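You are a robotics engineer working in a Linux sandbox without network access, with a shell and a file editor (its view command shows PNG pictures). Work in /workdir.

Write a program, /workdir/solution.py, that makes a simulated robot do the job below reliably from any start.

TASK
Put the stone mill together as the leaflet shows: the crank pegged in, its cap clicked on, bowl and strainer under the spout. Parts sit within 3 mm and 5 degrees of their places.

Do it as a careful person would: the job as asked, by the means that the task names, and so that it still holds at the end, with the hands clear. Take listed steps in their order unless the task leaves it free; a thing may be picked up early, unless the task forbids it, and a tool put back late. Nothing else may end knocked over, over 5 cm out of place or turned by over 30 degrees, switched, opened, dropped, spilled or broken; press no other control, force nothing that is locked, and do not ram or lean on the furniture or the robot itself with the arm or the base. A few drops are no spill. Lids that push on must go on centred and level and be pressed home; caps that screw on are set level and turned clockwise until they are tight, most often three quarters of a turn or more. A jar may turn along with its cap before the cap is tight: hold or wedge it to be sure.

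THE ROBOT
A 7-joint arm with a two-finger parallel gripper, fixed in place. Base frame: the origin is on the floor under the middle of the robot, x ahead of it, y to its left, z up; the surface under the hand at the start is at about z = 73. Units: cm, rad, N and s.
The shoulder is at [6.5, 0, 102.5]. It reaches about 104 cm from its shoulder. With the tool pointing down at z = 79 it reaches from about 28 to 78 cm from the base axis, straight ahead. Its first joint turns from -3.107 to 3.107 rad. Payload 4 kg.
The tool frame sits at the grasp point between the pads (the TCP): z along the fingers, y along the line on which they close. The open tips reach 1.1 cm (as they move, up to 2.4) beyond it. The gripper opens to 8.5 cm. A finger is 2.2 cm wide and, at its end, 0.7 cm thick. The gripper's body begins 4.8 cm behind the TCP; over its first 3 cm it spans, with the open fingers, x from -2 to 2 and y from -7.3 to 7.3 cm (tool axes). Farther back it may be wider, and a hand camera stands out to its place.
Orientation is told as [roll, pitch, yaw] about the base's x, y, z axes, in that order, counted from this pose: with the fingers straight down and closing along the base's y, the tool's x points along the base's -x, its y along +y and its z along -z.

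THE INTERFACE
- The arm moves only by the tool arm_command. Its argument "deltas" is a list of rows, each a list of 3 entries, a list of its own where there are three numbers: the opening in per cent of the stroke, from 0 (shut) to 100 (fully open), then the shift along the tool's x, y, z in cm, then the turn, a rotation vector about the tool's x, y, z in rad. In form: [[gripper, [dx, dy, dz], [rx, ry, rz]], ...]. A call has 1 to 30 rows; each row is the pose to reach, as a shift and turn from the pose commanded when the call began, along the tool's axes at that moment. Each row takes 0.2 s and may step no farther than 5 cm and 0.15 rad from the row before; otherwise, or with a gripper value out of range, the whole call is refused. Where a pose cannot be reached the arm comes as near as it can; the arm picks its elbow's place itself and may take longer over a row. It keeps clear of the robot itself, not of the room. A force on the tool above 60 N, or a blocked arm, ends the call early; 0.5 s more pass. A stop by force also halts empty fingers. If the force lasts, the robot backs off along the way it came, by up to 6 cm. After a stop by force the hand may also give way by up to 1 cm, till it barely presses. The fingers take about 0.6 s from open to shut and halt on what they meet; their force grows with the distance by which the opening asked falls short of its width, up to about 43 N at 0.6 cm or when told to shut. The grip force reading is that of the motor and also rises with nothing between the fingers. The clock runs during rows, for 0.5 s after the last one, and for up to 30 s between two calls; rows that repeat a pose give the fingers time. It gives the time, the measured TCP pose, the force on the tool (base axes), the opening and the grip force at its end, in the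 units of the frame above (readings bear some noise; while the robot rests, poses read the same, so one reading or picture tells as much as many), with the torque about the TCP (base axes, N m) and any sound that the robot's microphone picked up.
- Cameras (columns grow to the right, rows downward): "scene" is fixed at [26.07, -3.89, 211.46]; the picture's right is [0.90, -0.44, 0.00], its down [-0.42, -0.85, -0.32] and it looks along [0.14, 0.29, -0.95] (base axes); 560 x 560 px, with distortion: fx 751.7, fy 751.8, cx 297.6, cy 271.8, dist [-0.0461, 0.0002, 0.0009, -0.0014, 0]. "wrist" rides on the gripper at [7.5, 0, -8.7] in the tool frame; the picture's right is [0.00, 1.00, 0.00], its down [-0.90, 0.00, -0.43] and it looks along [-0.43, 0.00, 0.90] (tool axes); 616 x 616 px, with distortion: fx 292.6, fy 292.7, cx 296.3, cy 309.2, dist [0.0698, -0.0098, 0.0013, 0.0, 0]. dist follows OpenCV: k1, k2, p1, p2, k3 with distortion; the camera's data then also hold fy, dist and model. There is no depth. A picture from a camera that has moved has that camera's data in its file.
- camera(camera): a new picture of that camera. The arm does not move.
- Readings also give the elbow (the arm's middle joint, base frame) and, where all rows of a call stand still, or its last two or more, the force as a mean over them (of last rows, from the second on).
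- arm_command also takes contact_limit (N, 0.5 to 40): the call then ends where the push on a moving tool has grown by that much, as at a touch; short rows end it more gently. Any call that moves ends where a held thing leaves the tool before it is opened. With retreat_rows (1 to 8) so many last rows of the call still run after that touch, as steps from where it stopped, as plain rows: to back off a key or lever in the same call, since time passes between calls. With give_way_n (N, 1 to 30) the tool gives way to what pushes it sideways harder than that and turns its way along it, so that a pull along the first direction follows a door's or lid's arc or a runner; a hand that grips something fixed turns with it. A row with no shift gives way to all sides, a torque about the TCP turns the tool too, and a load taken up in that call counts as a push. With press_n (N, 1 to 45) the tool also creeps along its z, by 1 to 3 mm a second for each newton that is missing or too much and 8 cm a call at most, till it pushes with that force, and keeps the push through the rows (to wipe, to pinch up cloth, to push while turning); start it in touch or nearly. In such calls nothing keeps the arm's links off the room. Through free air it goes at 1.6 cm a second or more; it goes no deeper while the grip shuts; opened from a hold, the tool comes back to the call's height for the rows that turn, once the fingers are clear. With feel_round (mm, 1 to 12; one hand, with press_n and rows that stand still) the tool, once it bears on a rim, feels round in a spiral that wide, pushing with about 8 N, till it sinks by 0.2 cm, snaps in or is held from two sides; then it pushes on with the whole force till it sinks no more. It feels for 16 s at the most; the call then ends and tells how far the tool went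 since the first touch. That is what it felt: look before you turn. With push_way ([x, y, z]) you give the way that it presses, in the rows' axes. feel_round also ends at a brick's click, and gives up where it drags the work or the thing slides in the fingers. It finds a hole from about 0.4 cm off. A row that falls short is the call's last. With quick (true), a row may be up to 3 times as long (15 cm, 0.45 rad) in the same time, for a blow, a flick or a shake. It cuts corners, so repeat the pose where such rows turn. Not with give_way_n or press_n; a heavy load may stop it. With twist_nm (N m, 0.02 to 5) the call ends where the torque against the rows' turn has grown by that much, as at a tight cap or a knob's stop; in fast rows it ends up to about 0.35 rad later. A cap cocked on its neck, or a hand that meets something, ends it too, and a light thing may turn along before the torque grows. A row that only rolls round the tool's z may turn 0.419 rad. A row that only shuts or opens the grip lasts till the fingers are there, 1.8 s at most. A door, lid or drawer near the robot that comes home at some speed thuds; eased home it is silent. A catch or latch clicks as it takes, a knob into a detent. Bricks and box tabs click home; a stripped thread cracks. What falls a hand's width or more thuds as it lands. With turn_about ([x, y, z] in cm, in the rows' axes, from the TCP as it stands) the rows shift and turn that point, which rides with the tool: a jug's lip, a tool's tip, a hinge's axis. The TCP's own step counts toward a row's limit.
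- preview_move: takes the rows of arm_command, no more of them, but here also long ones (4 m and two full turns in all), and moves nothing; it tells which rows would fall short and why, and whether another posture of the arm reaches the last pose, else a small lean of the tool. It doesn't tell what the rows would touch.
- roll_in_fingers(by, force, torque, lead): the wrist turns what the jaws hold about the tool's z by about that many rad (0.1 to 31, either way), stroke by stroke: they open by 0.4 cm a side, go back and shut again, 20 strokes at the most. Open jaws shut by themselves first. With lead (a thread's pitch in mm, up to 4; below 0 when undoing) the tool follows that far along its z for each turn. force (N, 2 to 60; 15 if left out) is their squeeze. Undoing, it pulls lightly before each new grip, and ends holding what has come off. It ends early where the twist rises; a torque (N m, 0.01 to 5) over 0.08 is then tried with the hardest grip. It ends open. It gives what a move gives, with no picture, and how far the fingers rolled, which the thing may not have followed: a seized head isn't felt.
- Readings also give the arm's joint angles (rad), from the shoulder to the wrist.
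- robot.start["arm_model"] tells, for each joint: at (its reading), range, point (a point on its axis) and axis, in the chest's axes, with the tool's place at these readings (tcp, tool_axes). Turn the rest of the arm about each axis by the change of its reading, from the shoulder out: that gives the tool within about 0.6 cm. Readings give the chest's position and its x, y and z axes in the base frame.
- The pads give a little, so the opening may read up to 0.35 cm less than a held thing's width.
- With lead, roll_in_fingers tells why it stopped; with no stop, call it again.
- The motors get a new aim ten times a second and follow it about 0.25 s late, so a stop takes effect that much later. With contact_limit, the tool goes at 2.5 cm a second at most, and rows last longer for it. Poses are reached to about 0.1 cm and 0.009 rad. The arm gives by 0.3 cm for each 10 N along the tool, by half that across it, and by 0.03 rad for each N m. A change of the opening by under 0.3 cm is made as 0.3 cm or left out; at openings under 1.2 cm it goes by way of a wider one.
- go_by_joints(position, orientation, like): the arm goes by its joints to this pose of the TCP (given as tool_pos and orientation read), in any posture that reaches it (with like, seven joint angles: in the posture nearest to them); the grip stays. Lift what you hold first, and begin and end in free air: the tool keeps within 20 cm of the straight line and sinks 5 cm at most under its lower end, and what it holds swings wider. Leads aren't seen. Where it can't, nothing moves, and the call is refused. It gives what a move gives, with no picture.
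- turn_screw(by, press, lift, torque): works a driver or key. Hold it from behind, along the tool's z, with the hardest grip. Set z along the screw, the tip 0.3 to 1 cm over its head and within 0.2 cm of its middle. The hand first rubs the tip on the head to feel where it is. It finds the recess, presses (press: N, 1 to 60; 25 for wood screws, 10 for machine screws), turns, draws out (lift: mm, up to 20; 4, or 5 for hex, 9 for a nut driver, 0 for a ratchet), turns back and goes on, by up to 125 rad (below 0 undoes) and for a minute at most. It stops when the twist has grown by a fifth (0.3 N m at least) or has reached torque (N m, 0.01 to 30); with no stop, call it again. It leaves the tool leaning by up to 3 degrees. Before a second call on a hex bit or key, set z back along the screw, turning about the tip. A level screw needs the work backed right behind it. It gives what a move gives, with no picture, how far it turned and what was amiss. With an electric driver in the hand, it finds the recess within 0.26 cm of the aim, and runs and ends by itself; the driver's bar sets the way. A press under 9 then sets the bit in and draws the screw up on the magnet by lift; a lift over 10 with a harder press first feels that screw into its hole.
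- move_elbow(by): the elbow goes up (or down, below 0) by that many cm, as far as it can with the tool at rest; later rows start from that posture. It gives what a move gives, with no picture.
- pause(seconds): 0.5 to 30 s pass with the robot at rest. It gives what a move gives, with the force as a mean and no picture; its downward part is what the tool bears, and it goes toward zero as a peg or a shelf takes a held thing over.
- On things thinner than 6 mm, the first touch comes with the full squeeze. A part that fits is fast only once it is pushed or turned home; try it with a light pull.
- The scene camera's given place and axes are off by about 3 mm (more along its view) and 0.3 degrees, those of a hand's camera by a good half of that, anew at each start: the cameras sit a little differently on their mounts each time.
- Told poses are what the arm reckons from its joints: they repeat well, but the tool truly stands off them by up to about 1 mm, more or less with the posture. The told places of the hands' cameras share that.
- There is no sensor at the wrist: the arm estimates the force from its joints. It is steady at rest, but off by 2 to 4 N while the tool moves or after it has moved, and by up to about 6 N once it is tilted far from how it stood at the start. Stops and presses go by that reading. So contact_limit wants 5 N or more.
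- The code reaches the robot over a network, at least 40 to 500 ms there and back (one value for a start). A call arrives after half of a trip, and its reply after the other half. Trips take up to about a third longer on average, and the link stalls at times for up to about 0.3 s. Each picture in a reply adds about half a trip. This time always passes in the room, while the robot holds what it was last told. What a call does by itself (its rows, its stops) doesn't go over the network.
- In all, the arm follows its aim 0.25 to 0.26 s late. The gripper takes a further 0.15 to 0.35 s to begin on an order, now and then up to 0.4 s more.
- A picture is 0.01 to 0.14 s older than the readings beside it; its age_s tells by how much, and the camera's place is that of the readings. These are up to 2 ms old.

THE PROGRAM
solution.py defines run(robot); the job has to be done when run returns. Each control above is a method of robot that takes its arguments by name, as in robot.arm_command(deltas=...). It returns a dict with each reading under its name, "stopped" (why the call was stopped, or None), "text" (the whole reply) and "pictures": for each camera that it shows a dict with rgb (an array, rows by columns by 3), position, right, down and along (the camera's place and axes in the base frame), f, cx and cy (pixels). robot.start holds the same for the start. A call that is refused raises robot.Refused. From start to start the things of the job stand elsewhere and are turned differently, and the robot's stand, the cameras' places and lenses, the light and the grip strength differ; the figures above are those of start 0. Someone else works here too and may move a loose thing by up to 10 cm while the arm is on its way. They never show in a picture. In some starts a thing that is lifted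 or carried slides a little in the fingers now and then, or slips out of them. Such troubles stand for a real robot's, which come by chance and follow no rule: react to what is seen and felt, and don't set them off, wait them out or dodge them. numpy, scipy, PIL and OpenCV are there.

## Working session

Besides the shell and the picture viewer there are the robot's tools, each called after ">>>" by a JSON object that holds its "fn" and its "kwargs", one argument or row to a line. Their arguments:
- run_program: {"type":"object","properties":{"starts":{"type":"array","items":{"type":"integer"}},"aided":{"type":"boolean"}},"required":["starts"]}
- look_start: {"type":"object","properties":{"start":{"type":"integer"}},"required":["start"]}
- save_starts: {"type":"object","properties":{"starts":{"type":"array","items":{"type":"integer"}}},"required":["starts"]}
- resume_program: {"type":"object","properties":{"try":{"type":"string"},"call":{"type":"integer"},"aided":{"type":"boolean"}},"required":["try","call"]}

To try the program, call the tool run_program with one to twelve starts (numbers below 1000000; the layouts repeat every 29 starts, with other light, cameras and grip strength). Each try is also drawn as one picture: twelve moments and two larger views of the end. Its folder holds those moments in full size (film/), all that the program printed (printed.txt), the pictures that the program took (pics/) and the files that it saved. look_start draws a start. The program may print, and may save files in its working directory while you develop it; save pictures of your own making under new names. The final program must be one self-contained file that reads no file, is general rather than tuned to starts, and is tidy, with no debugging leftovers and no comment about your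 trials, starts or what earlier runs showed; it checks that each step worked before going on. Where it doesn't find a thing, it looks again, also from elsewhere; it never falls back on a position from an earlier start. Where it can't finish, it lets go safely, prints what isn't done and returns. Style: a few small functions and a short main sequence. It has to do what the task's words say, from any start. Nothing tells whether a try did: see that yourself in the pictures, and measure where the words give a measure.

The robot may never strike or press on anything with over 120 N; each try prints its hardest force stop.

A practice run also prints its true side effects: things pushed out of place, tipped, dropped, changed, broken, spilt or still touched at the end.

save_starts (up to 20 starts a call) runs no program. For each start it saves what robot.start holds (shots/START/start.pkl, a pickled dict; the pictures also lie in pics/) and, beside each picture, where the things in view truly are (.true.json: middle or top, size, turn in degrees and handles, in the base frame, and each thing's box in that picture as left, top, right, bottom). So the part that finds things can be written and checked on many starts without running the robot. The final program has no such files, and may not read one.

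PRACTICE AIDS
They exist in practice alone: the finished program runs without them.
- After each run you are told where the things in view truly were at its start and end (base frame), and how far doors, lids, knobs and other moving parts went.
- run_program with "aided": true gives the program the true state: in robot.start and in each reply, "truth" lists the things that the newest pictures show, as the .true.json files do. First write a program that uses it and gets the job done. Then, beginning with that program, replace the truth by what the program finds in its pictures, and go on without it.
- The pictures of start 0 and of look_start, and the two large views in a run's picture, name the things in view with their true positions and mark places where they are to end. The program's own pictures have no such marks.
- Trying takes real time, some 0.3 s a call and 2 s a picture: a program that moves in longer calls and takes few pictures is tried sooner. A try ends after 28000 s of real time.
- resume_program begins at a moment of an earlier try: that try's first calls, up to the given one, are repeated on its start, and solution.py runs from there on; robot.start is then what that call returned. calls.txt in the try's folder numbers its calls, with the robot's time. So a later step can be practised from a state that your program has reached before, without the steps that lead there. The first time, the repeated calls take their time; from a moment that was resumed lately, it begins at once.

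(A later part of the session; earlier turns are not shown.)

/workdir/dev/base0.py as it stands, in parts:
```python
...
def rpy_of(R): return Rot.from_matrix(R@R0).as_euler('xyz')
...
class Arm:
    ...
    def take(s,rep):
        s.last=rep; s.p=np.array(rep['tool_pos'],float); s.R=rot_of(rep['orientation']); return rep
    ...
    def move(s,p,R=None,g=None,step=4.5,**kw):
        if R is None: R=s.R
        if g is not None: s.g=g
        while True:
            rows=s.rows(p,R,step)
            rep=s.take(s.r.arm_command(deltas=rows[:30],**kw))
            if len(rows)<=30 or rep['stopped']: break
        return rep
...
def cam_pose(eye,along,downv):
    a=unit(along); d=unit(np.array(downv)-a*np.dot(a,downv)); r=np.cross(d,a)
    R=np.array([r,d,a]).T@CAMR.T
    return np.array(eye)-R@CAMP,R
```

View /workdir/pics/l0.png

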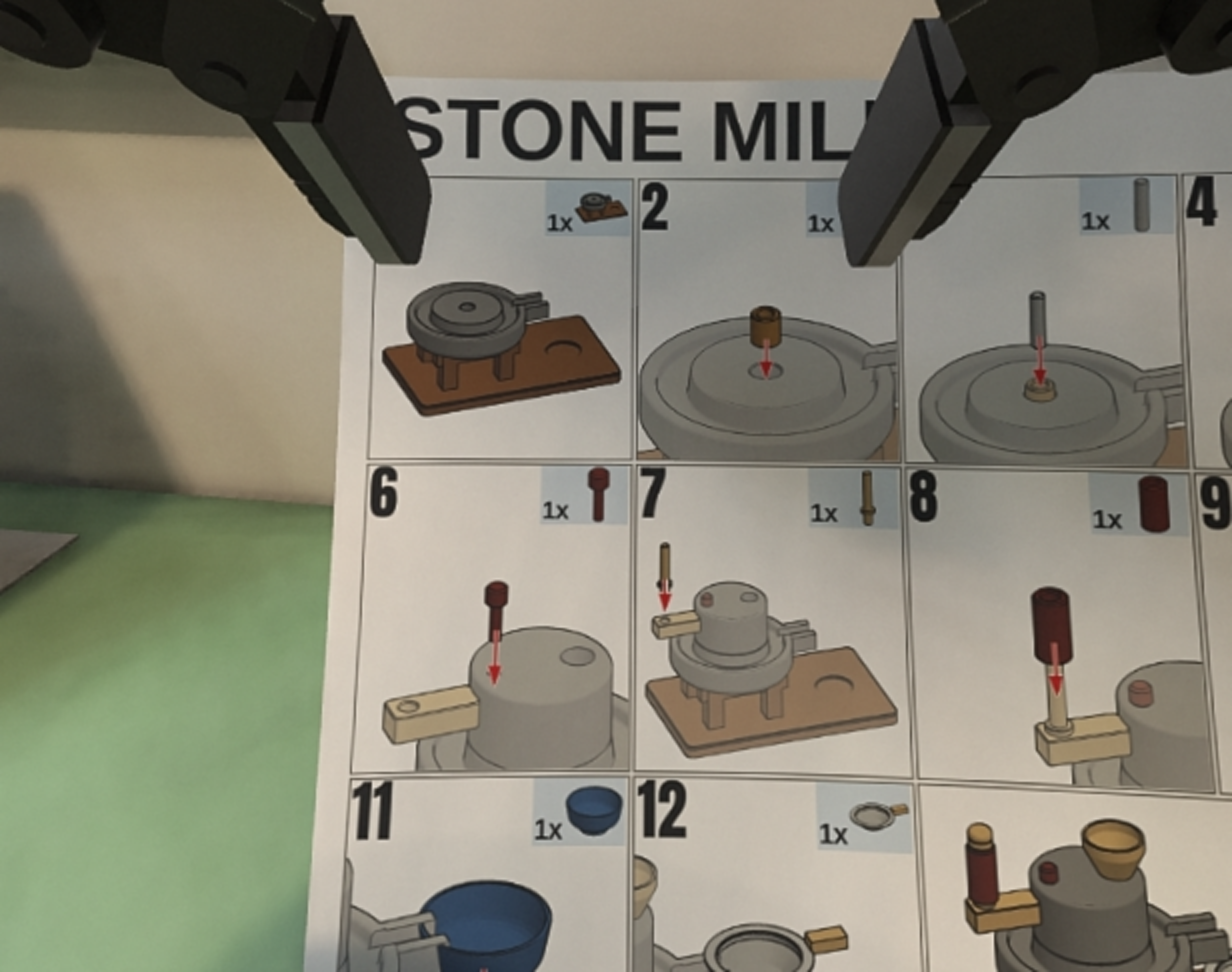

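View /workdir/pics/l1.png

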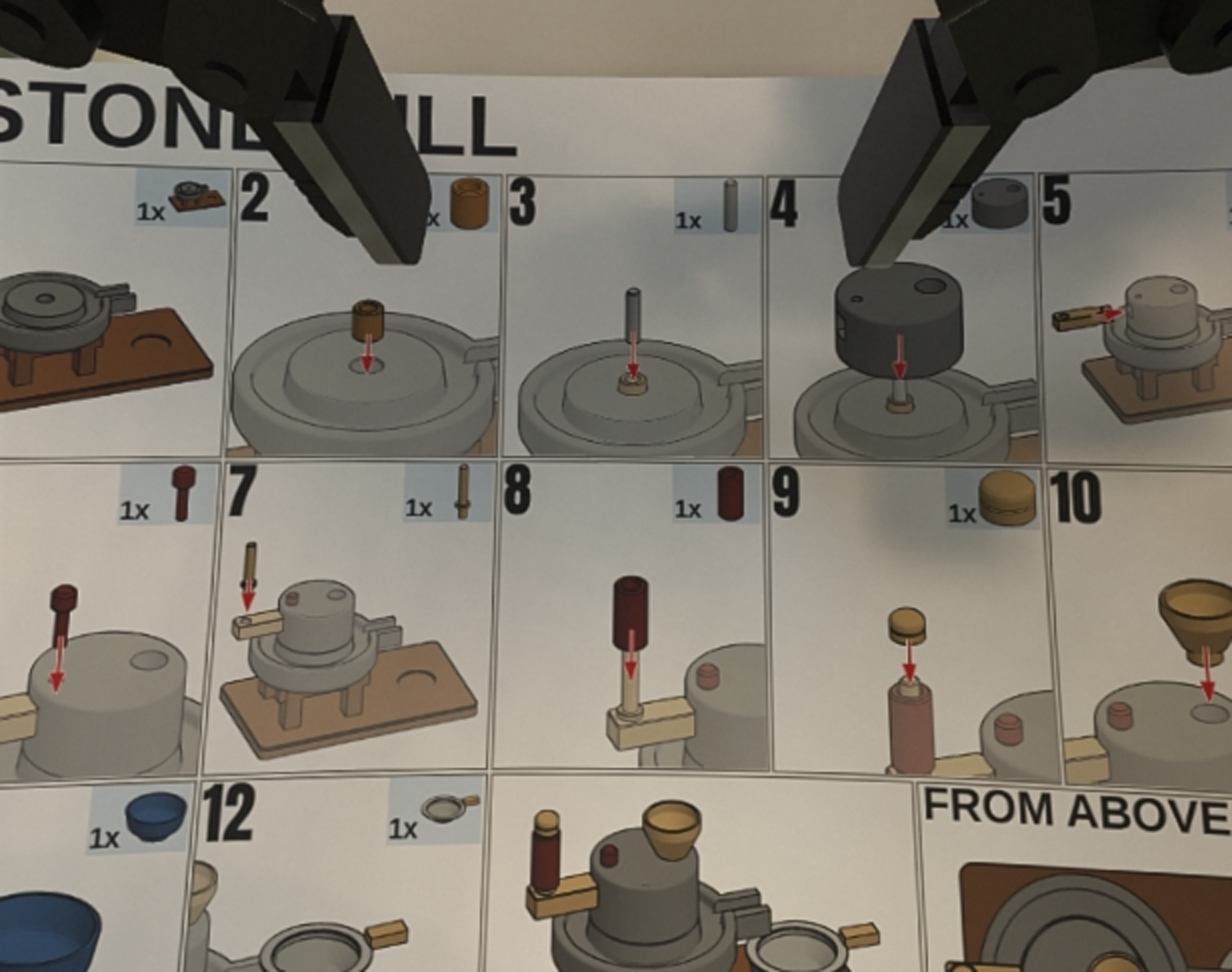

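View /workdir/pics/l7.png

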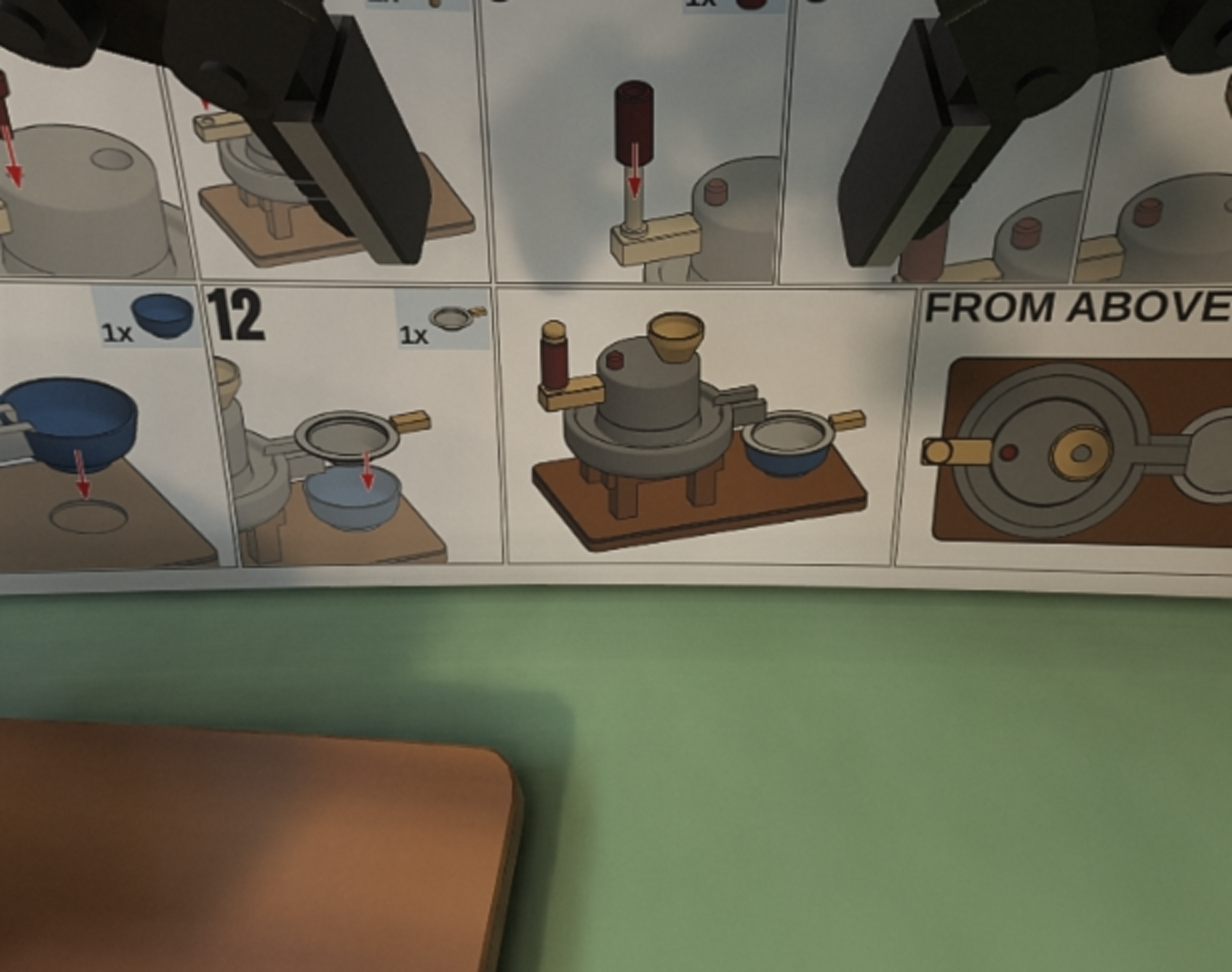

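View /workdir/pics/l3.png

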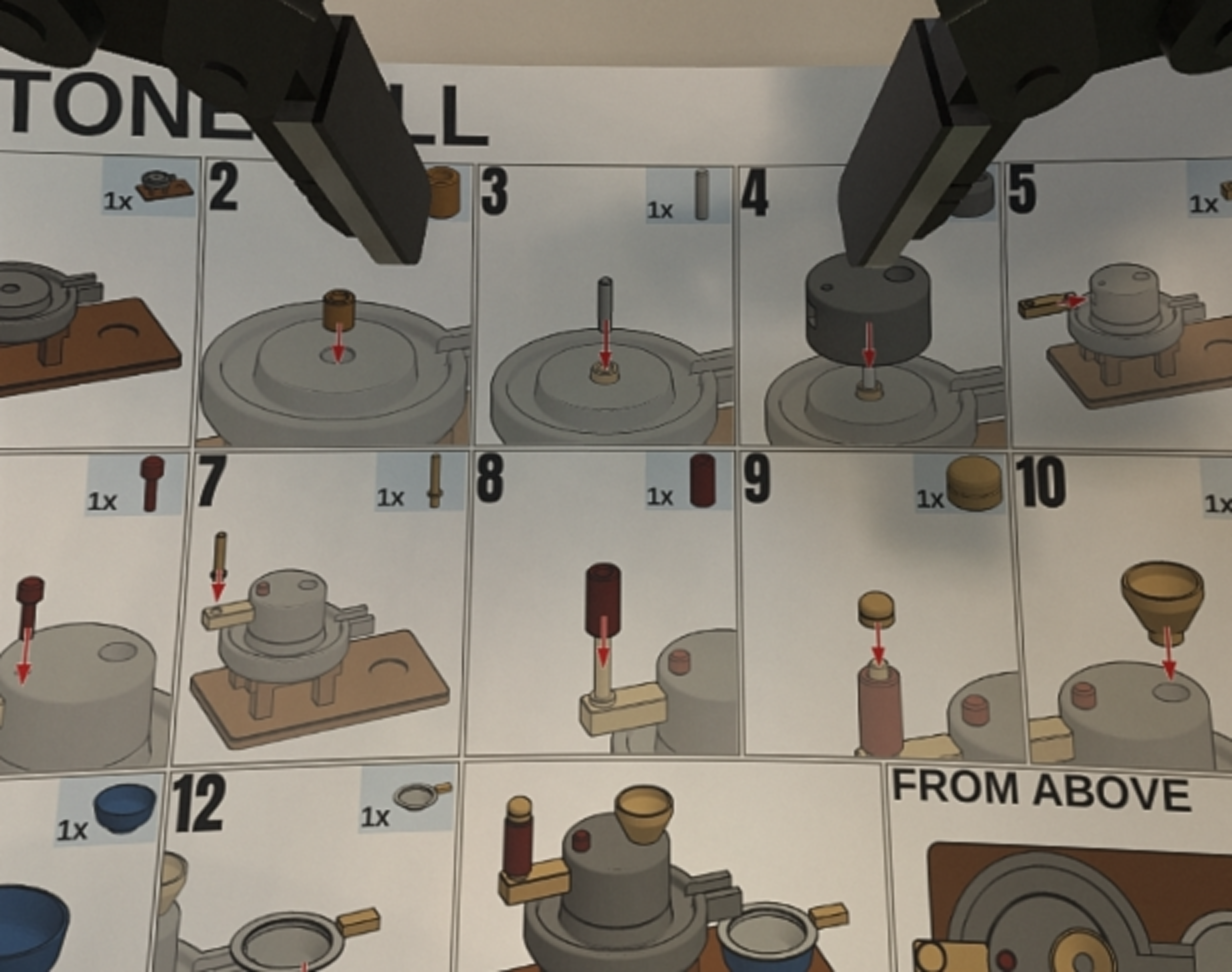

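View /workdir/runs/003_start14/film.png

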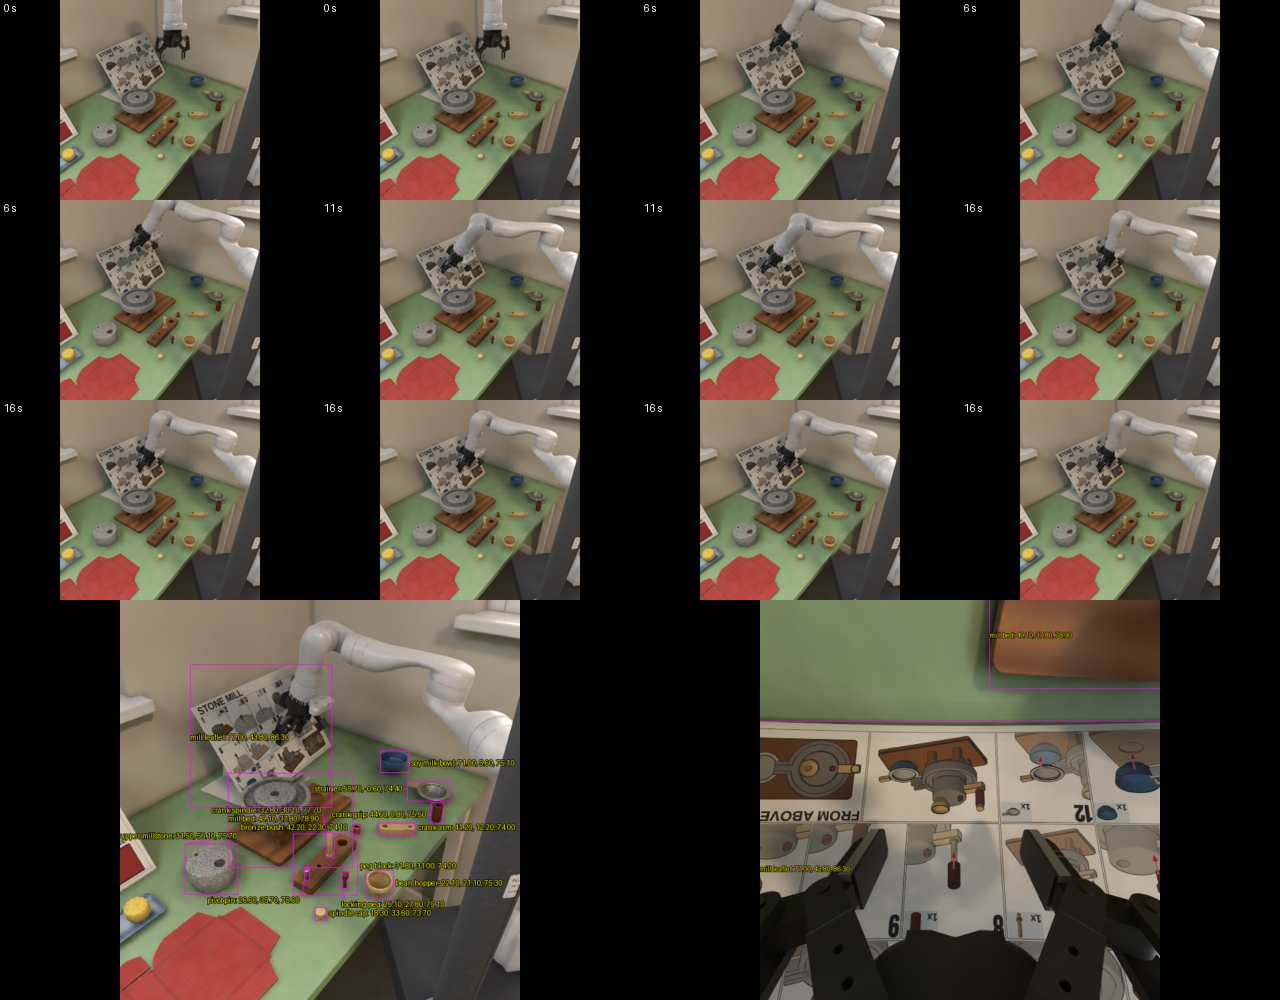

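```bash
cd /workdir; cat dev/base0.py - > solution.py <<'EOF'
T=dict(bed=[49.1,37.8,84.8],bush=[42.2,22.3,74.1],pin=[26.6,35.7,76.6],stone=[31.5,56.1,76.7],arm=[41.2,12.2,74],peg=[25.1,27.8,75.1],spindle=[32.8,30.1,78.5],grip=[44.6,.8,75.5],hopper=[22.1,21.1,75.3],bowl=[71,5.6,75.1],strainer=[55.7,-.6,74.4],cap=[18.3,33.6,73.7])
def run(robot):
    A=Arm(robot)
    print(robot.start['truth'])
    A.take(robot.go_by_joints(position=[45,25,105],orientation=[0,0,0.55-np.pi],like=[0.55,0.4,0,1.4,0,1.3,0]))
    print(A.last['text'])
    out={}
    def shot(name,c,dist,elev,az):
        # az: direction from the thing to the camera
        e=np.radians(elev); h=np.array([np.cos(az),np.sin(az),0]); n=np.cos(e)*h+[0,0,np.sin(e)]
        p,R=cam_pose(np.array(c)+dist*n,-n,-np.sin(e)*h+[0,0,np.cos(e)])
        A.move([A.p[0],A.p[1],98]); A.move([p[0],p[1],98],R); rep=A.move(p,R)
        r=robot.camera(camera='wrist')
        out[name]=r['pictures']['wrist']; out[name]['truth']=r.get('truth'); out[name]['tool']=(A.p,A.R)
        print(name,p.round(1),A.p,rep['stopped'],rep['joint angles'],'out of reach' in rep['text'])
    for k in ['stone','pin','cap','peg','hopper','spindle','bush','arm','grip','strainer','bowl']:
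        c=T[k]; az=np.arctan2(c[1],c[0]-6)
        d={'stone':16.5,'bowl':16,'strainer':15,'spindle':16}.get(k,14.5)
        shot(k+'_top',c,d,90,az)
        shot(k+'_obl',c,d,58,az)
    c=[49.1-4*0.731,37.8+4*.682,84.8]
    shot('bed_top',c,16,90,0.7); shot('bed_obl',c,18,58,0.7)
    c=[49.1+8*0.731,37.8-8*.682,75]
    shot('seat_top',c,24,90,0.6); shot('seat_obl',c,22,58,0)
    pickle.dump(out,open('views.pkl','wb'))
EOF
```

```text
(no output)
```

>>> {"fn": "run_program", "kwargs": {
  "starts": [14],
  "aided": true
}}

```text
start 14: the program ran to its end; ended at 145 s after 105 calls; force stops 0; side effects: none; picture: runs/004_start14/film.png
truly, at the start (base frame, cm): mill bed middle [49.1, 37.8, 78.9], turned -43.0 degrees; bronze bush middle [42.2, 22.3, 74.1], turned 178.0 degrees; pivot pin middle [26.6, 35.7, 75.6], turned -42.0 degrees; upper millstone middle [31.5, 56.1, 75.7], turned -121.0 degrees; crank arm middle [41.2, 12.2, 74.0], turned -100.0 degrees; locking peg middle [25.1, 27.8, 75.1], turned 166.0 degrees; crank spindle middle [32.8, 30.1, 77.7], turned -42.0 degrees; crank grip middle [44.6, 0.8, 75.5], turned 46.0 degrees; bean hopper middle [22.1, 21.1, 75.3], turned -148.0 degrees; soy milk bowl middle [71.0, 5.6, 75.1], turned -52.0 degrees; strainer middle [55.7, -0.6, 74.4], turned 58.0 degrees; spindle cap middle [18.3, 33.6, 73.7], turned -137.0 degrees; peg block middle [31.8, 31.0, 74.2], turned -42.0 degrees; mill leaflet middle [77.0, 43.8, 86.3], turned -38.0 degrees
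truly, at the end (base frame, cm): mill bed middle [49.1, 37.8, 78.9], turned -43.0 degrees; bronze bush middle [42.2, 22.3, 74.1], turned 178.0 degrees; pivot pin middle [26.6, 35.7, 75.6], turned -42.0 degrees; upper millstone middle [31.5, 56.1, 75.7], turned -121.0 degrees; crank arm middle [41.2, 12.2, 74.0], turned -100.0 degrees; locking peg middle [25.1, 27.8, 75.1], turned 166.0 degrees; crank spindle middle [32.8, 30.1, 77.7], turned -42.0 degrees; crank grip middle [44.6, 0.8, 75.5], turned 46.0 degrees; bean hopper middle [22.1, 21.1, 75.3], turned -148.0 degrees; soy milk bowl middle [71.0, 5.6, 75.1], turned -52.0 degrees; strainer middle [55.7, -0.6, 74.4], turned 58.0 degrees; spindle cap middle [18.3, 33.6, 73.7], turned -137.0 degrees; mill leaflet middle [77.0, 43.8, 86.3], turned -38.0 degrees; peg block middle [31.8, 31.0, 74.2], turned -42.0 degrees
truly, parts that move: red cake box lid flap turns from 90 (shut) to 0 (open) degrees: 0 at the start, 0 to 0 on the way, 0 at the end; red cake box left lid wing turns from 90 (shut) to 0 (open) degrees: 0 at the start, 0 to 0 on the way, 0 at the end; red cake box lid turns from 90 (shut) to 0 (open) degrees: 0 at the start, 0 to 0 on the way, 0 at the end; red cake box right lid wing turns from 90 (shut) to 0 (open) degrees: 0 at the start, 0 to 0 on the way, 0 at the end
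alse
pin_obl [26.2 35.  81.1] [26.25 35.16 81.07] None [0.881, 0.648, -0.244, 1.84, 0.202, 0.798, -0.188] False
cap_top [17.3 30.7 77.1] [17.23 30.79 88.53] None [1.058, 0.12, -0.171, 2.531, 0.368, 0.056, -0.367] True
cap_obl [18.  32.9 78.2] [17.96 32.8  78.15] None [0.986, 0.648, -0.323, 2.04, 0.319, 0.628, -0.312] False
peg_top [23.4 25.3 78.5] [23.41 25.28 90.72] None [0.62, 0.0, -0.332, 2.536, -0.058, 0.168, 0.07] True
peg_obl [24.7 27.2 79.6] [24.66 27.07 79.53] None [0.775, 0.576, -0.257, 2.105, 0.237, 0.609, -0.239] False
hopper_top [20.3 18.7 78.7] [20.29 18.7  96.12] None [0.052, -0.464, -0.456, 2.529, -0.588, 0.702, 0.803] True
hopper_obl [21.6 20.5 79.8] [21.63 20.43 79.74] None [0.379, 0.593, -0.719, 2.314, 0.677, 0.595, -0.717] False
spindle_top [30.8 27.8 83.4] [30.82 27.87 83.32] None [1.204, 0.398, 0.468, 2.503, 0.843, -0.255, -0.841] False
spindle_obl [32.8 30.1 84.3] [32.72 30.13 84.25] None [0.358, 0.705, -0.749, 1.808, 0.538, 0.977, -0.506] False
bush_top [39.6 20.7 77.5] [39.74 20.64 77.59] None [0.771, 0.625, 0.309, 2.473, 0.442, -0.426, -0.456] False
bush_obl [41.5 21.9 78.6] [41.55 21.96 78.55] None [0.305, 0.738, -0.374, 1.81, 0.349, 0.782, -0.314] False
arm_top [38.3 11.2 77.4] [38.29 11.18 86.57] None [0.368, 0.211, 0.051, 2.532, 0.417, -0.044, -0.408] True
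arm_obl [40.5 11.9 78.5] [40.5  12.02 78.5 ] None [0.159, 0.646, -0.248, 1.993, 0.243, 0.651, -0.236] False
grip_top [41.6  0.7 78.9] [41.62  0.67 83.55] None [-0.136, 0.363, -0.188, 2.531, -0.361, -0.202, 0.367] True
grip_obl [43.8  0.8 80. ] [43.82  0.75 79.93] None [0.279, 0.63, 0.375, 1.957, -0.314, 0.735, 0.312] False
strainer_top [52.7 -0.6 78.3] [52.82 -0.52 78.36] None [-0.124, 0.639, -0.148, 2.231, -0.457, -0.194, 0.485] False
strainer_obl [55.2 -0.6 79.3] [55.15 -0.62 79.32] None [0.239, 0.827, 0.433, 1.548, -0.374, 0.972, 0.302] False
bowl_top [68.   5.3 80. ] [68.03  5.37 80.08] None [0.204, 0.775, 0.19, 1.703, -0.532, 0.258, 0.478] False
bowl_obl [71.   5.6 80.9] [70.99  5.57 80.8 ] None [0.347, 1.26, 1.026, 0.705, -0.922, 1.593, 0.325] False
bed_top [43.9 38.6 89.7] [43.82 38.6  89.69] None [1.421, 0.578, 0.866, 1.925, -0.927, 0.518, 0.71] False
bed_obl [47.  41.2 92.3] [47.   41.16 92.25] None [1.058, 0.887, 0.681, 1.009, -0.497, 1.51, 0.211] False
seat_top [52.4 30.6 87.9] [52.56 30.56 87.9 ] None [0.965, 0.564, 0.557, 1.89, -0.819, 0.414, 0.752] False
seat_obl [58.2 32.3 85.9] [58.1  32.37 85.89] None [0.826, 1.047, 0.819, 0.956, -0.726, 1.487, -0.169] False
```

```bash
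cd /workdir; cat > dev/mont.py <<'EOF'
import pickle,cv2,numpy as np,sys
V=pickle.load(open('runs/004_start14/views.pkl','rb'))
def crop(k,h=140,f=2):
    im=V[k]['rgb'][309-h:309+h,296-h:296+h,::-1]
    im=cv2.resize(im,(560,560),interpolation=cv2.INTER_CUBIC); cv2.putText(im,k,(5,20),0,.7,(255,255,255),2); return im
cv2.imwrite('pics/a.png',np.vstack([np.hstack([crop('stone_top'),crop('stone_obl'),crop('bed_top',170)]),np.hstack([crop('bed_obl',170),crop('seat_top'),crop('seat_obl')])]))
cv2.imwrite('pics/b.png',np.vstack([np.hstack([crop('pin_obl',70),crop('cap_obl',50),crop('peg_obl',60)]),np.hstack([crop('hopper_obl',80),crop('spindle_obl',80),crop('bush_obl',50)])]))
cv2.imwrite('pics/c.png',np.vstack([np.hstack([crop('arm_obl',110),crop('grip_obl',70),crop('strainer_obl',160)]),np.hstack([crop('bowl_obl',110),crop('bowl_top',110),crop('strainer_top',160)])]))
EOF
python3 dev/mont.py
```

```text
(no output)
```

View /workdir/pics/a.png

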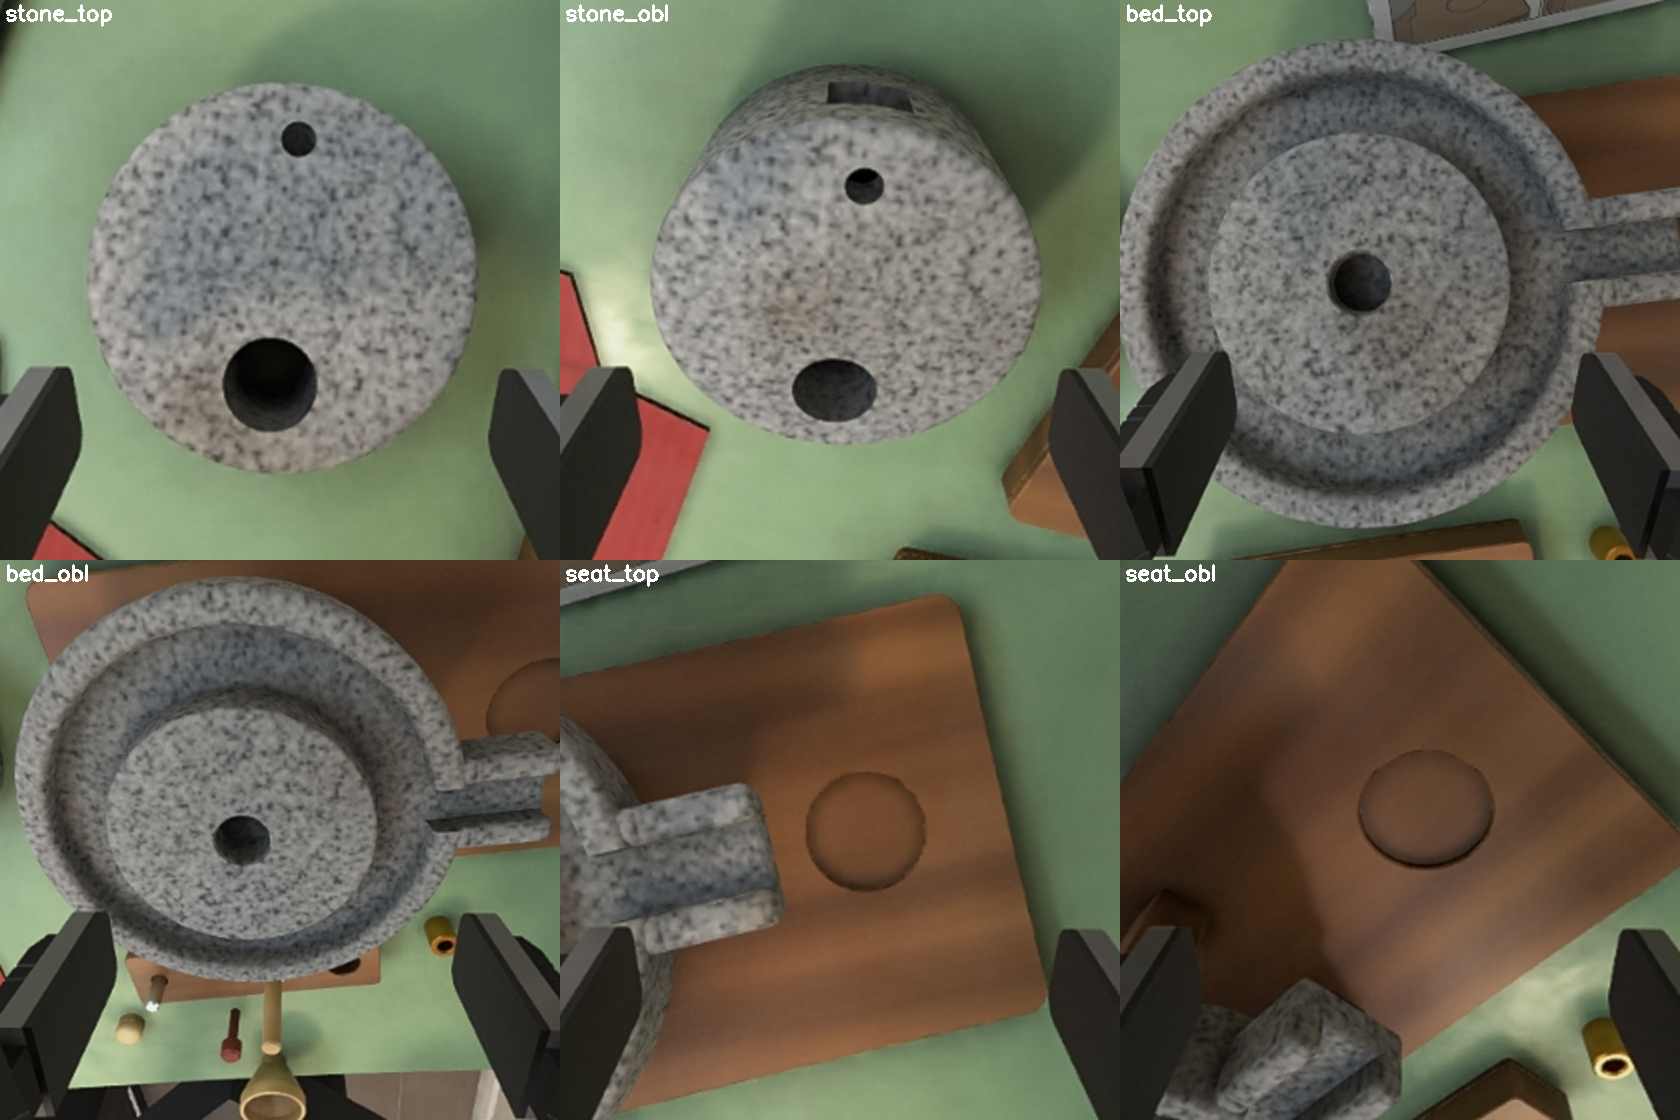

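View /workdir/pics/b.png

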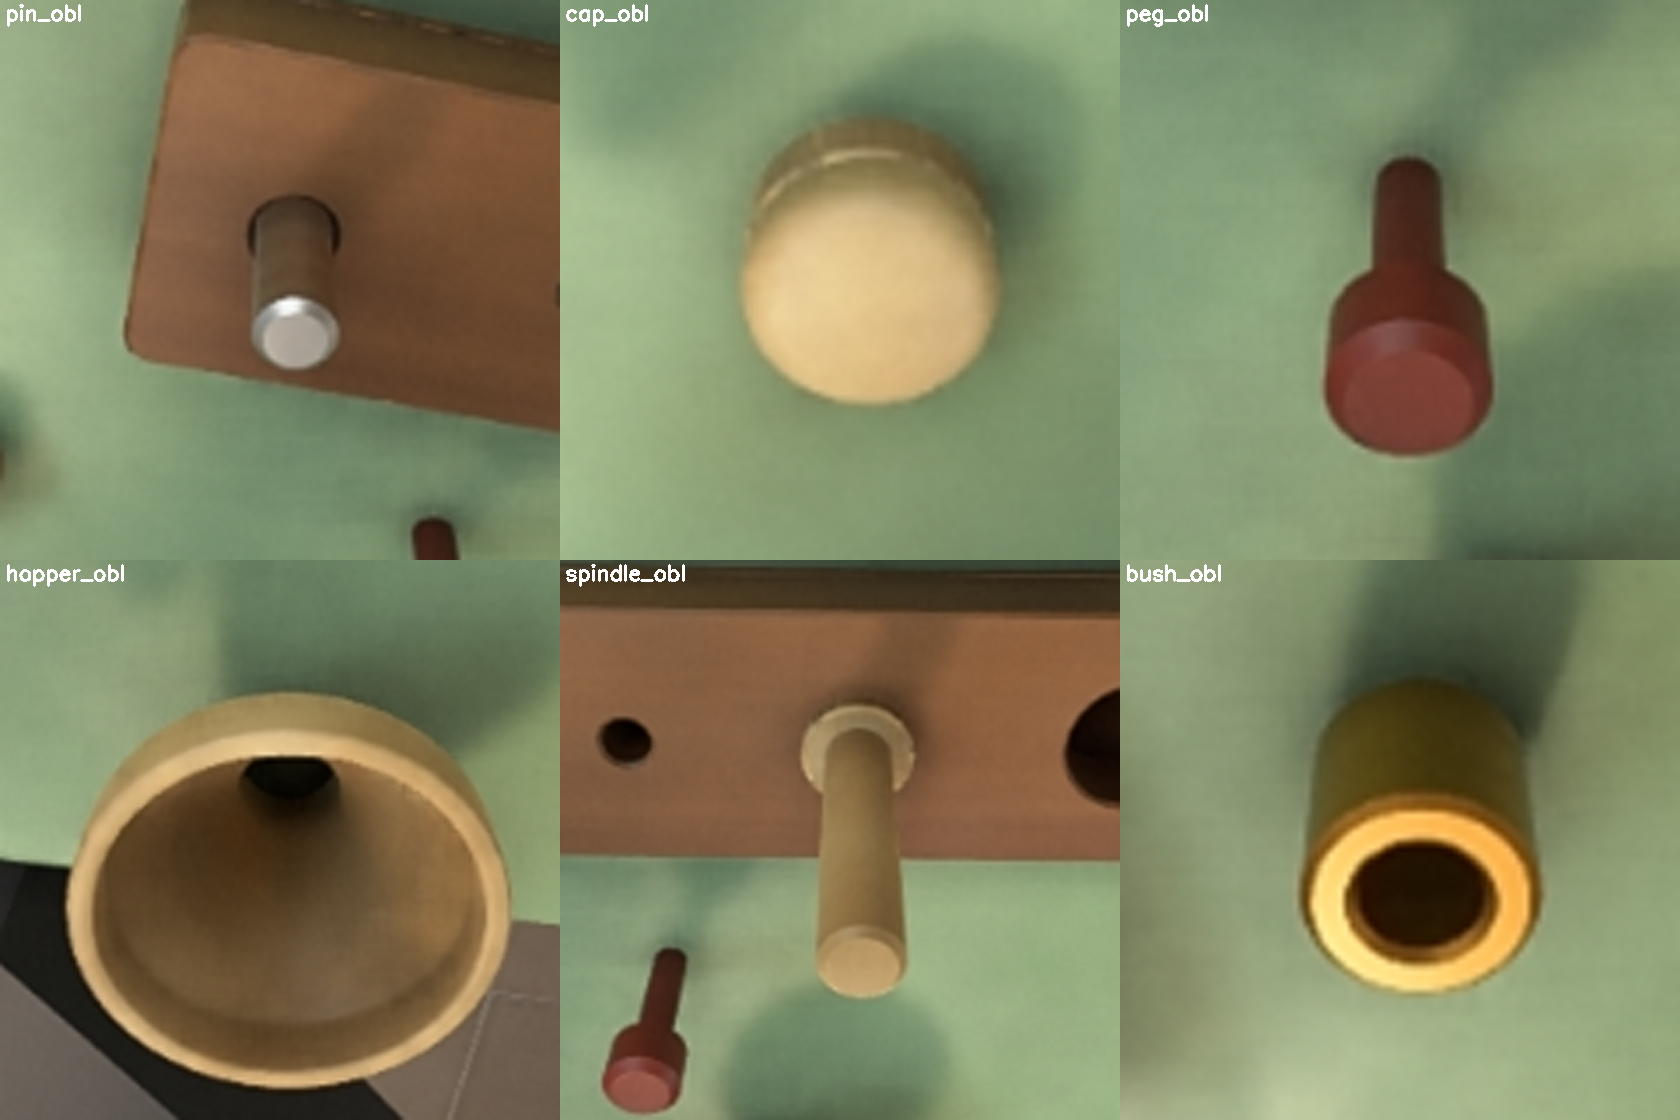

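View /workdir/pics/c.png

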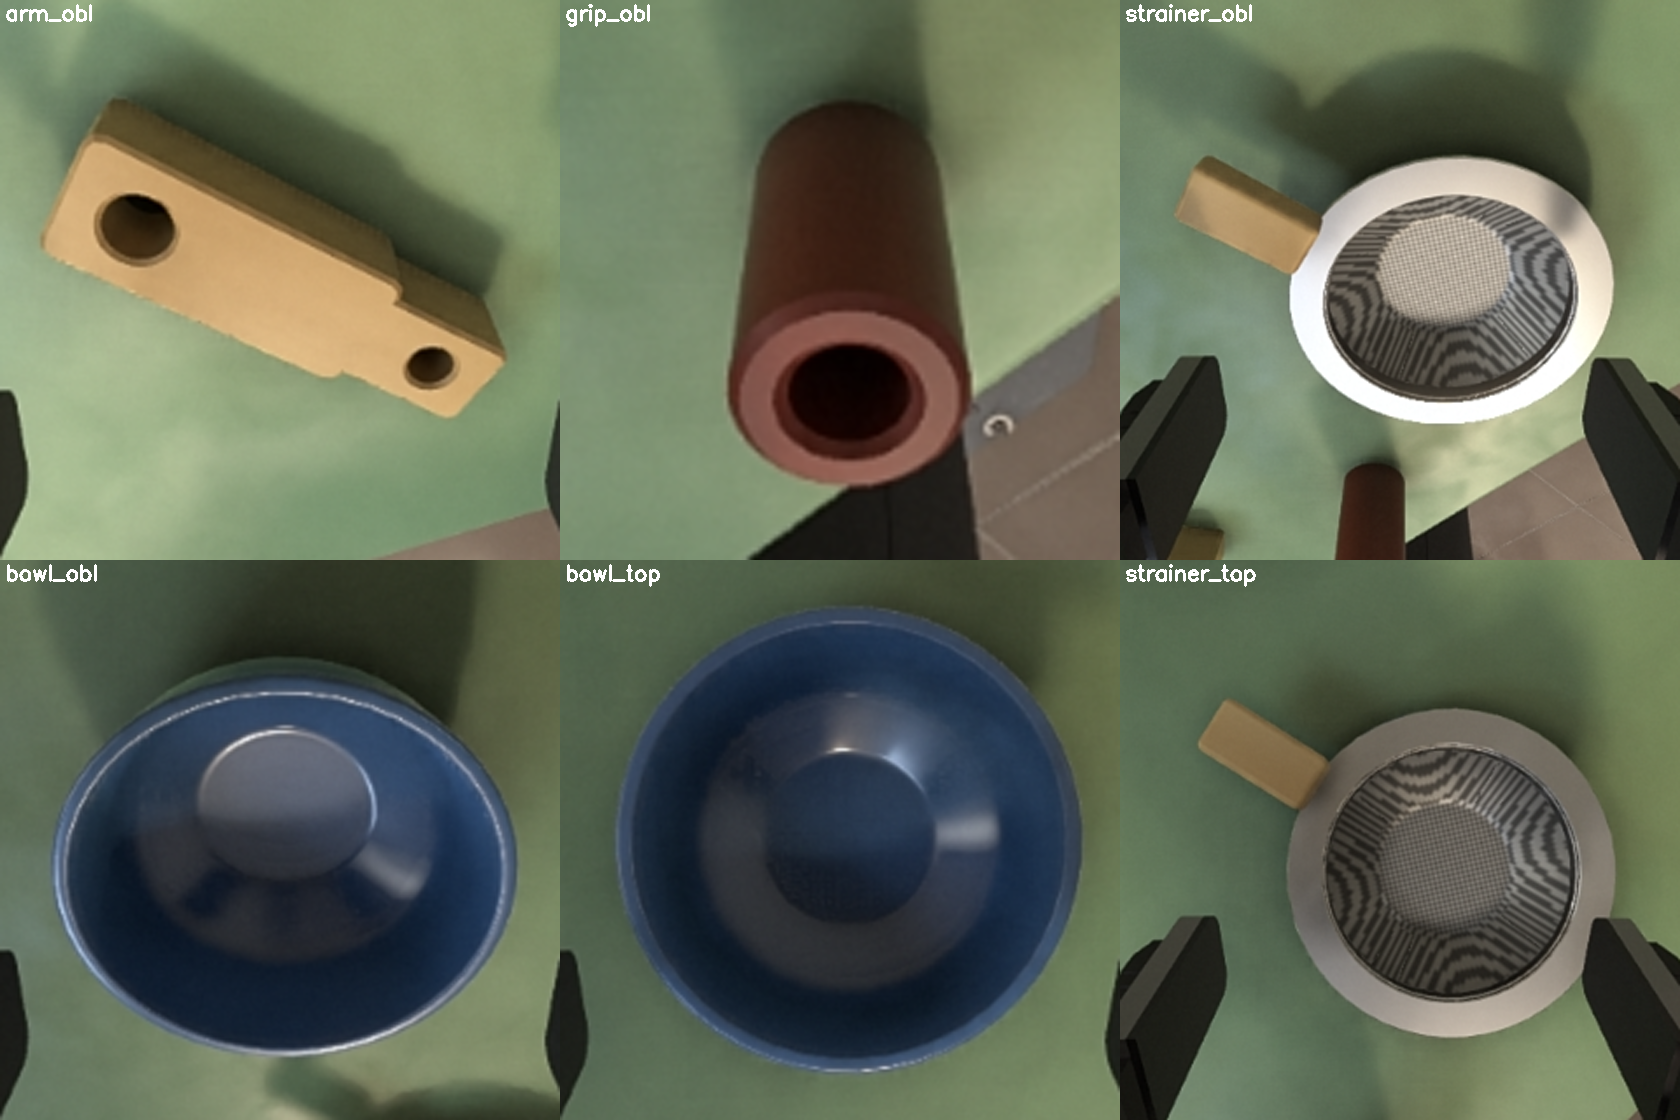

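```bash
cd /workdir; cat > dev/truth.py <<'EOF'
import json
SHORT={'mill bed':'bed','bronze bush':'bush','pivot pin':'pin','upper millstone':'stone','crank arm':'crank','locking peg':'peg','crank spindle':'spindle','crank grip':'grip','bean hopper':'hopper','soy milk bowl':'bowl','strainer':'strainer','spindle cap':'cap','peg block':'block','mill leaflet':'leaflet'}
def truth(s):
    T={}
    for c in ['scene','wrist']:
        for t in json.load(open(f'/workdir/shots/{s%29}/pics/000_{c}.true.json'))['things']:
            if t['name'] in SHORT: T[SHORT[t['name']]]=t
    return T
EOF
python3 - <<'EOF'
import sys; sys.path.insert(0,'/workdir/dev')
from truth import *
T=truth(16)
src=open('/workdir/dev/base0.py').read()+'T='+repr({k:v['centre'] for k,v in T.items()})+'''
def run(robot):
    A=Arm(robot)
    out={}
    def shot(name,c,dist,elev,az):
        az=np.radians(az)
        e=np.radians(elev); h=np.array([np.cos(az),np.sin(az),0]); n=np.cos(e)*h+[0,0,np.sin(e)]
        p,R=cam_pose(np.array(c)+dist*n,-n,-np.sin(e)*h+[0,0,np.cos(e)])
        A.move([A.p[0],A.p[1],98])
        a=np.arctan2(p[1],p[0]-6)
        try: A.take(robot.go_by_joints(position=[p[0],p[1],98],orientation=list(rpy_of(R)),like=[a,.5,0,1.5,0,1.2,0]))
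        except robot.Refused as e: print(name,'refused',e); return
        rep=A.move(p,R)
        r=robot.camera(camera='wrist')
        out[name]=r['pictures']['wrist']; out[name]['truth']=r.get('truth'); out[name]['tool']=(A.p,A.R)
        print(name,p.round(1),A.p,rep['stopped'],rep['joint angles'],'out of reach' in rep['text'])
    shot('stone',T['stone'],22,30,216)
    shot('hopper',T['hopper'],22,25,60)
    shot('bowl',T['bowl'],23,22,-100)
    shot('strainer',T['strainer'],23,20,-80)
    shot('cap',T['cap'],18,25,-60)
    shot('bush',T['bush'],18,30,-70)
    shot('peg',T['peg'],18,30,170)
    shot('crank',T['crank'],18,30,-60)
    shot('bed',[48,34,80],25,15,-110)
    shot('spindle',T['spindle'],18,30,-20)
    pickle.dump(out,open('views.pkl','wb'))
    A.move([A.p[0],A.p[1],98])
    A.take(robot.go_by_joints(position=[60,0,100],orientation=[0,0,np.pi],like=[0,.5,0,1.5,0,1.2,0]))
    for z in [77,88,96]:
        rows=[[100,list(A.R.T@(np.array([x,0,z])-A.p)),[0,0,0]] for x in np.arange(70,82,.5)]
        print(z,robot.preview_move(deltas=rows)['text'])
'''
open('/workdir/solution.py','w').write(src)
EOF
```

```text
(no output)
```

>>> {"fn": "run_program", "kwargs": {
  "starts": [16],
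  "aided": true
}}

```text
start 16: the program ran to its end; ended at 74 s after 43 calls; force stops 0; side effects: none; picture: runs/005_start16/film.png
truly, at the start (base frame, cm): mill bed middle [45.4, 36.8, 78.9], turned -35.0 degrees; bronze bush middle [35.1, 18.9, 74.1], turned -44.0 degrees; pivot pin middle [12.3, 44.6, 75.6], turned -48.0 degrees; upper millstone middle [28.2, 55.0, 75.7], turned 36.0 degrees; crank arm middle [28.3, 27.7, 74.0], turned -158.0 degrees; locking peg middle [27.2, 66.1, 75.1], turned 35.0 degrees; crank spindle middle [17.9, 38.4, 77.7], turned -48.0 degrees; crank grip middle [29.4, 18.4, 75.5], turned -88.0 degrees; bean hopper middle [16.8, 46.8, 75.3], turned 43.0 degrees; soy milk bowl middle [57.9, 9.3, 75.1], turned -30.0 degrees; strainer middle [48.4, 0.3, 74.4], turned -48.0 degrees; spindle cap middle [41.9, 18.1, 73.7], turned -55.0 degrees; peg block middle [17.0, 39.4, 74.2], turned -48.0 degrees; red cake box lid flap middle [9.9, 54.2, 73.1], turned to 0.0 degrees (shut 90.0, open 0.0)
truly, at the end (base frame, cm): mill bed middle [45.4, 36.8, 78.9], turned -35.0 degrees; bronze bush middle [35.1, 18.9, 74.1], turned -44.0 degrees; pivot pin middle [12.3, 44.6, 75.6], turned -48.0 degrees; upper millstone middle [28.2, 55.0, 75.7], turned 36.0 degrees; crank arm middle [28.3, 27.7, 74.0], turned -158.0 degrees; crank spindle middle [17.9, 38.4, 77.7], turned -48.0 degrees; crank grip middle [29.4, 18.4, 75.5], turned -88.0 degrees; bean hopper middle [16.8, 46.8, 75.3], turned 43.0 degrees; soy milk bowl middle [57.9, 9.3, 75.1], turned -30.0 degrees; strainer middle [48.4, 0.3, 74.4], turned -48.0 degrees; spindle cap middle [41.9, 18.1, 73.7], turned -55.0 degrees
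truly, parts that move: red cake box lid flap turns from 90 (shut) to 0 (open) degrees: 0 at the start, 0 to 0 on the way, 0 at the end; red cake box lid turns from 90 (shut) to 0 (open) degrees: 0 at the start, 0 to 0 on the way, 0 at the end; red cake box right lid wing turns from 90 (shut) to 0 (open) degrees: 0 at the start, 0 to 0 on the way, 0 at the end; red cake box left lid wing turns from 90 (shut) to 0 (open) degrees: 0 at the start, 0 to 0 on the way, 0 at the end
stone [21.8 50.3 83.8] [21.7  50.31 83.77] None [1.03, 0.775, -0.745, 1.986, 1.595, 0.937, 0.93] False
hopper refused it found no way there; nothing moved
bowl [56.2 -0.5 82.4] [51.41  9.5  96.78] stopped in row 2: the arm was blocked (forearm on something outside); the commanded pose is now the measured one [-0.075, 0.564, 0.122, 1.529, -0.621, 1.367, -0.794] False
strainer [50.2 -9.7 81.3] [50.54  9.79 98.35] stopped in row 2: the arm was blocked; the commanded pose is now the measured one [-0.096, 0.564, 0.105, 1.501, -0.621, 1.438, -0.764] False
cap [44.4 13.8 79.4] [47.61 12.11 97.4 ] stopped in row 2: the arm was blocked (forearm on something outside); the commanded pose is now the measured one [0.028, 0.55, 0.208, 1.569, -0.646, 1.454, -0.682] False
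bush [36.6 14.7 80.2] [36.6  14.56 80.19] None [0.314, 0.724, 0.52, 2.143, -1.051, 1.059, -0.197] False
peg [22.8 66.9 81.2] [22.83 66.9  81.13] None [1.567, 1.248, -0.035, 0.62, 0.634, 1.433, 1.243] False
crank [30.5 23.8 80.1] [30.44 23.79 80.  ] None [0.651, 0.719, 0.557, 2.213, -1.162, 1.038, -0.204] False
bed [43.7 22.1 86.5] [43.7  22.12 86.47] None [-0.463, 0.709, -0.623, 2.335, -1.831, 0.44, -0.11] False
spindle [22.1 36.9 83.8] [22.11 36.85 83.78] None [1.051, 0.723, 0.447, 1.847, -0.862, 1.203, -0.436] False
77 would fall short: row 20, 21, 22, 23, 24 (row 20: joint 4 at its end (1 is at the shoulder); short by 0.4 cm and 0.0 rad; no clear posture reaches the last pose from here; it does with the tool turned by [0.0, -0.262, 0.0] rad about the base axes)
88 would fall short: row 17, 18, 19, 20, 21, 22, 23, 24 (row 17: joint 4 at its end (1 is at the shoulder); short by 0.7 cm and 0.0 rad; no clear posture reaches the last pose from here; it does with the tool turned by [0.367, -0.367, 0.0] rad about the base axes)
96 would fall short: row 12, 13, 14, 15, 16, 17, 18, 19, 20, 21, 22, 23, 24 (row 12: joint 4 at its end (1 is at the shoulder); short by 0.6 cm and 0.0 rad; no clear posture reaches the last pose from here; it does with the tool turned by [0.0, -0.524, 0.0] rad about the base axes)
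```

```bash
cd /workdir; ls runs/005_start16/film; cat > dev/mont.py <<'EOF'
import pickle,cv2,numpy as np,sys,glob
V=pickle.load(open('runs/005_start16/views.pkl','rb'))
def crop(k,h=140,f=2):
    im=V[k]['rgb'][309-h:309+h,296-h:296+h,::-1][::-1,::-1]
    im=cv2.resize(im,(560,560),interpolation=cv2.INTER_CUBIC); cv2.putText(im,k,(5,20),0,.7,(255,255,255),2); return im
cv2.imwrite('pics/a.png',np.vstack([np.hstack([crop('stone',90),crop('bush',40),crop('peg',50)]),np.hstack([crop('crank',90),crop('bed',230),crop('spindle',110)])]))
fs=sorted(glob.glob('runs/005_start16/film/*'))
ims=[cv2.resize(cv2.imread(f),(560,560)) for f in fs]
cv2.imwrite('pics/b.png',np.hstack(ims[2:5]))
EOF
python3 dev/mont.py
```

```text
00_0s.png
01_6s.png
02_17s.png
03_22s.png
04_28s.png
05_39s.png
06_39s.png
07_50s.png
08_58s.png
09_66s.png
10_73s.png
11_74s.png
```

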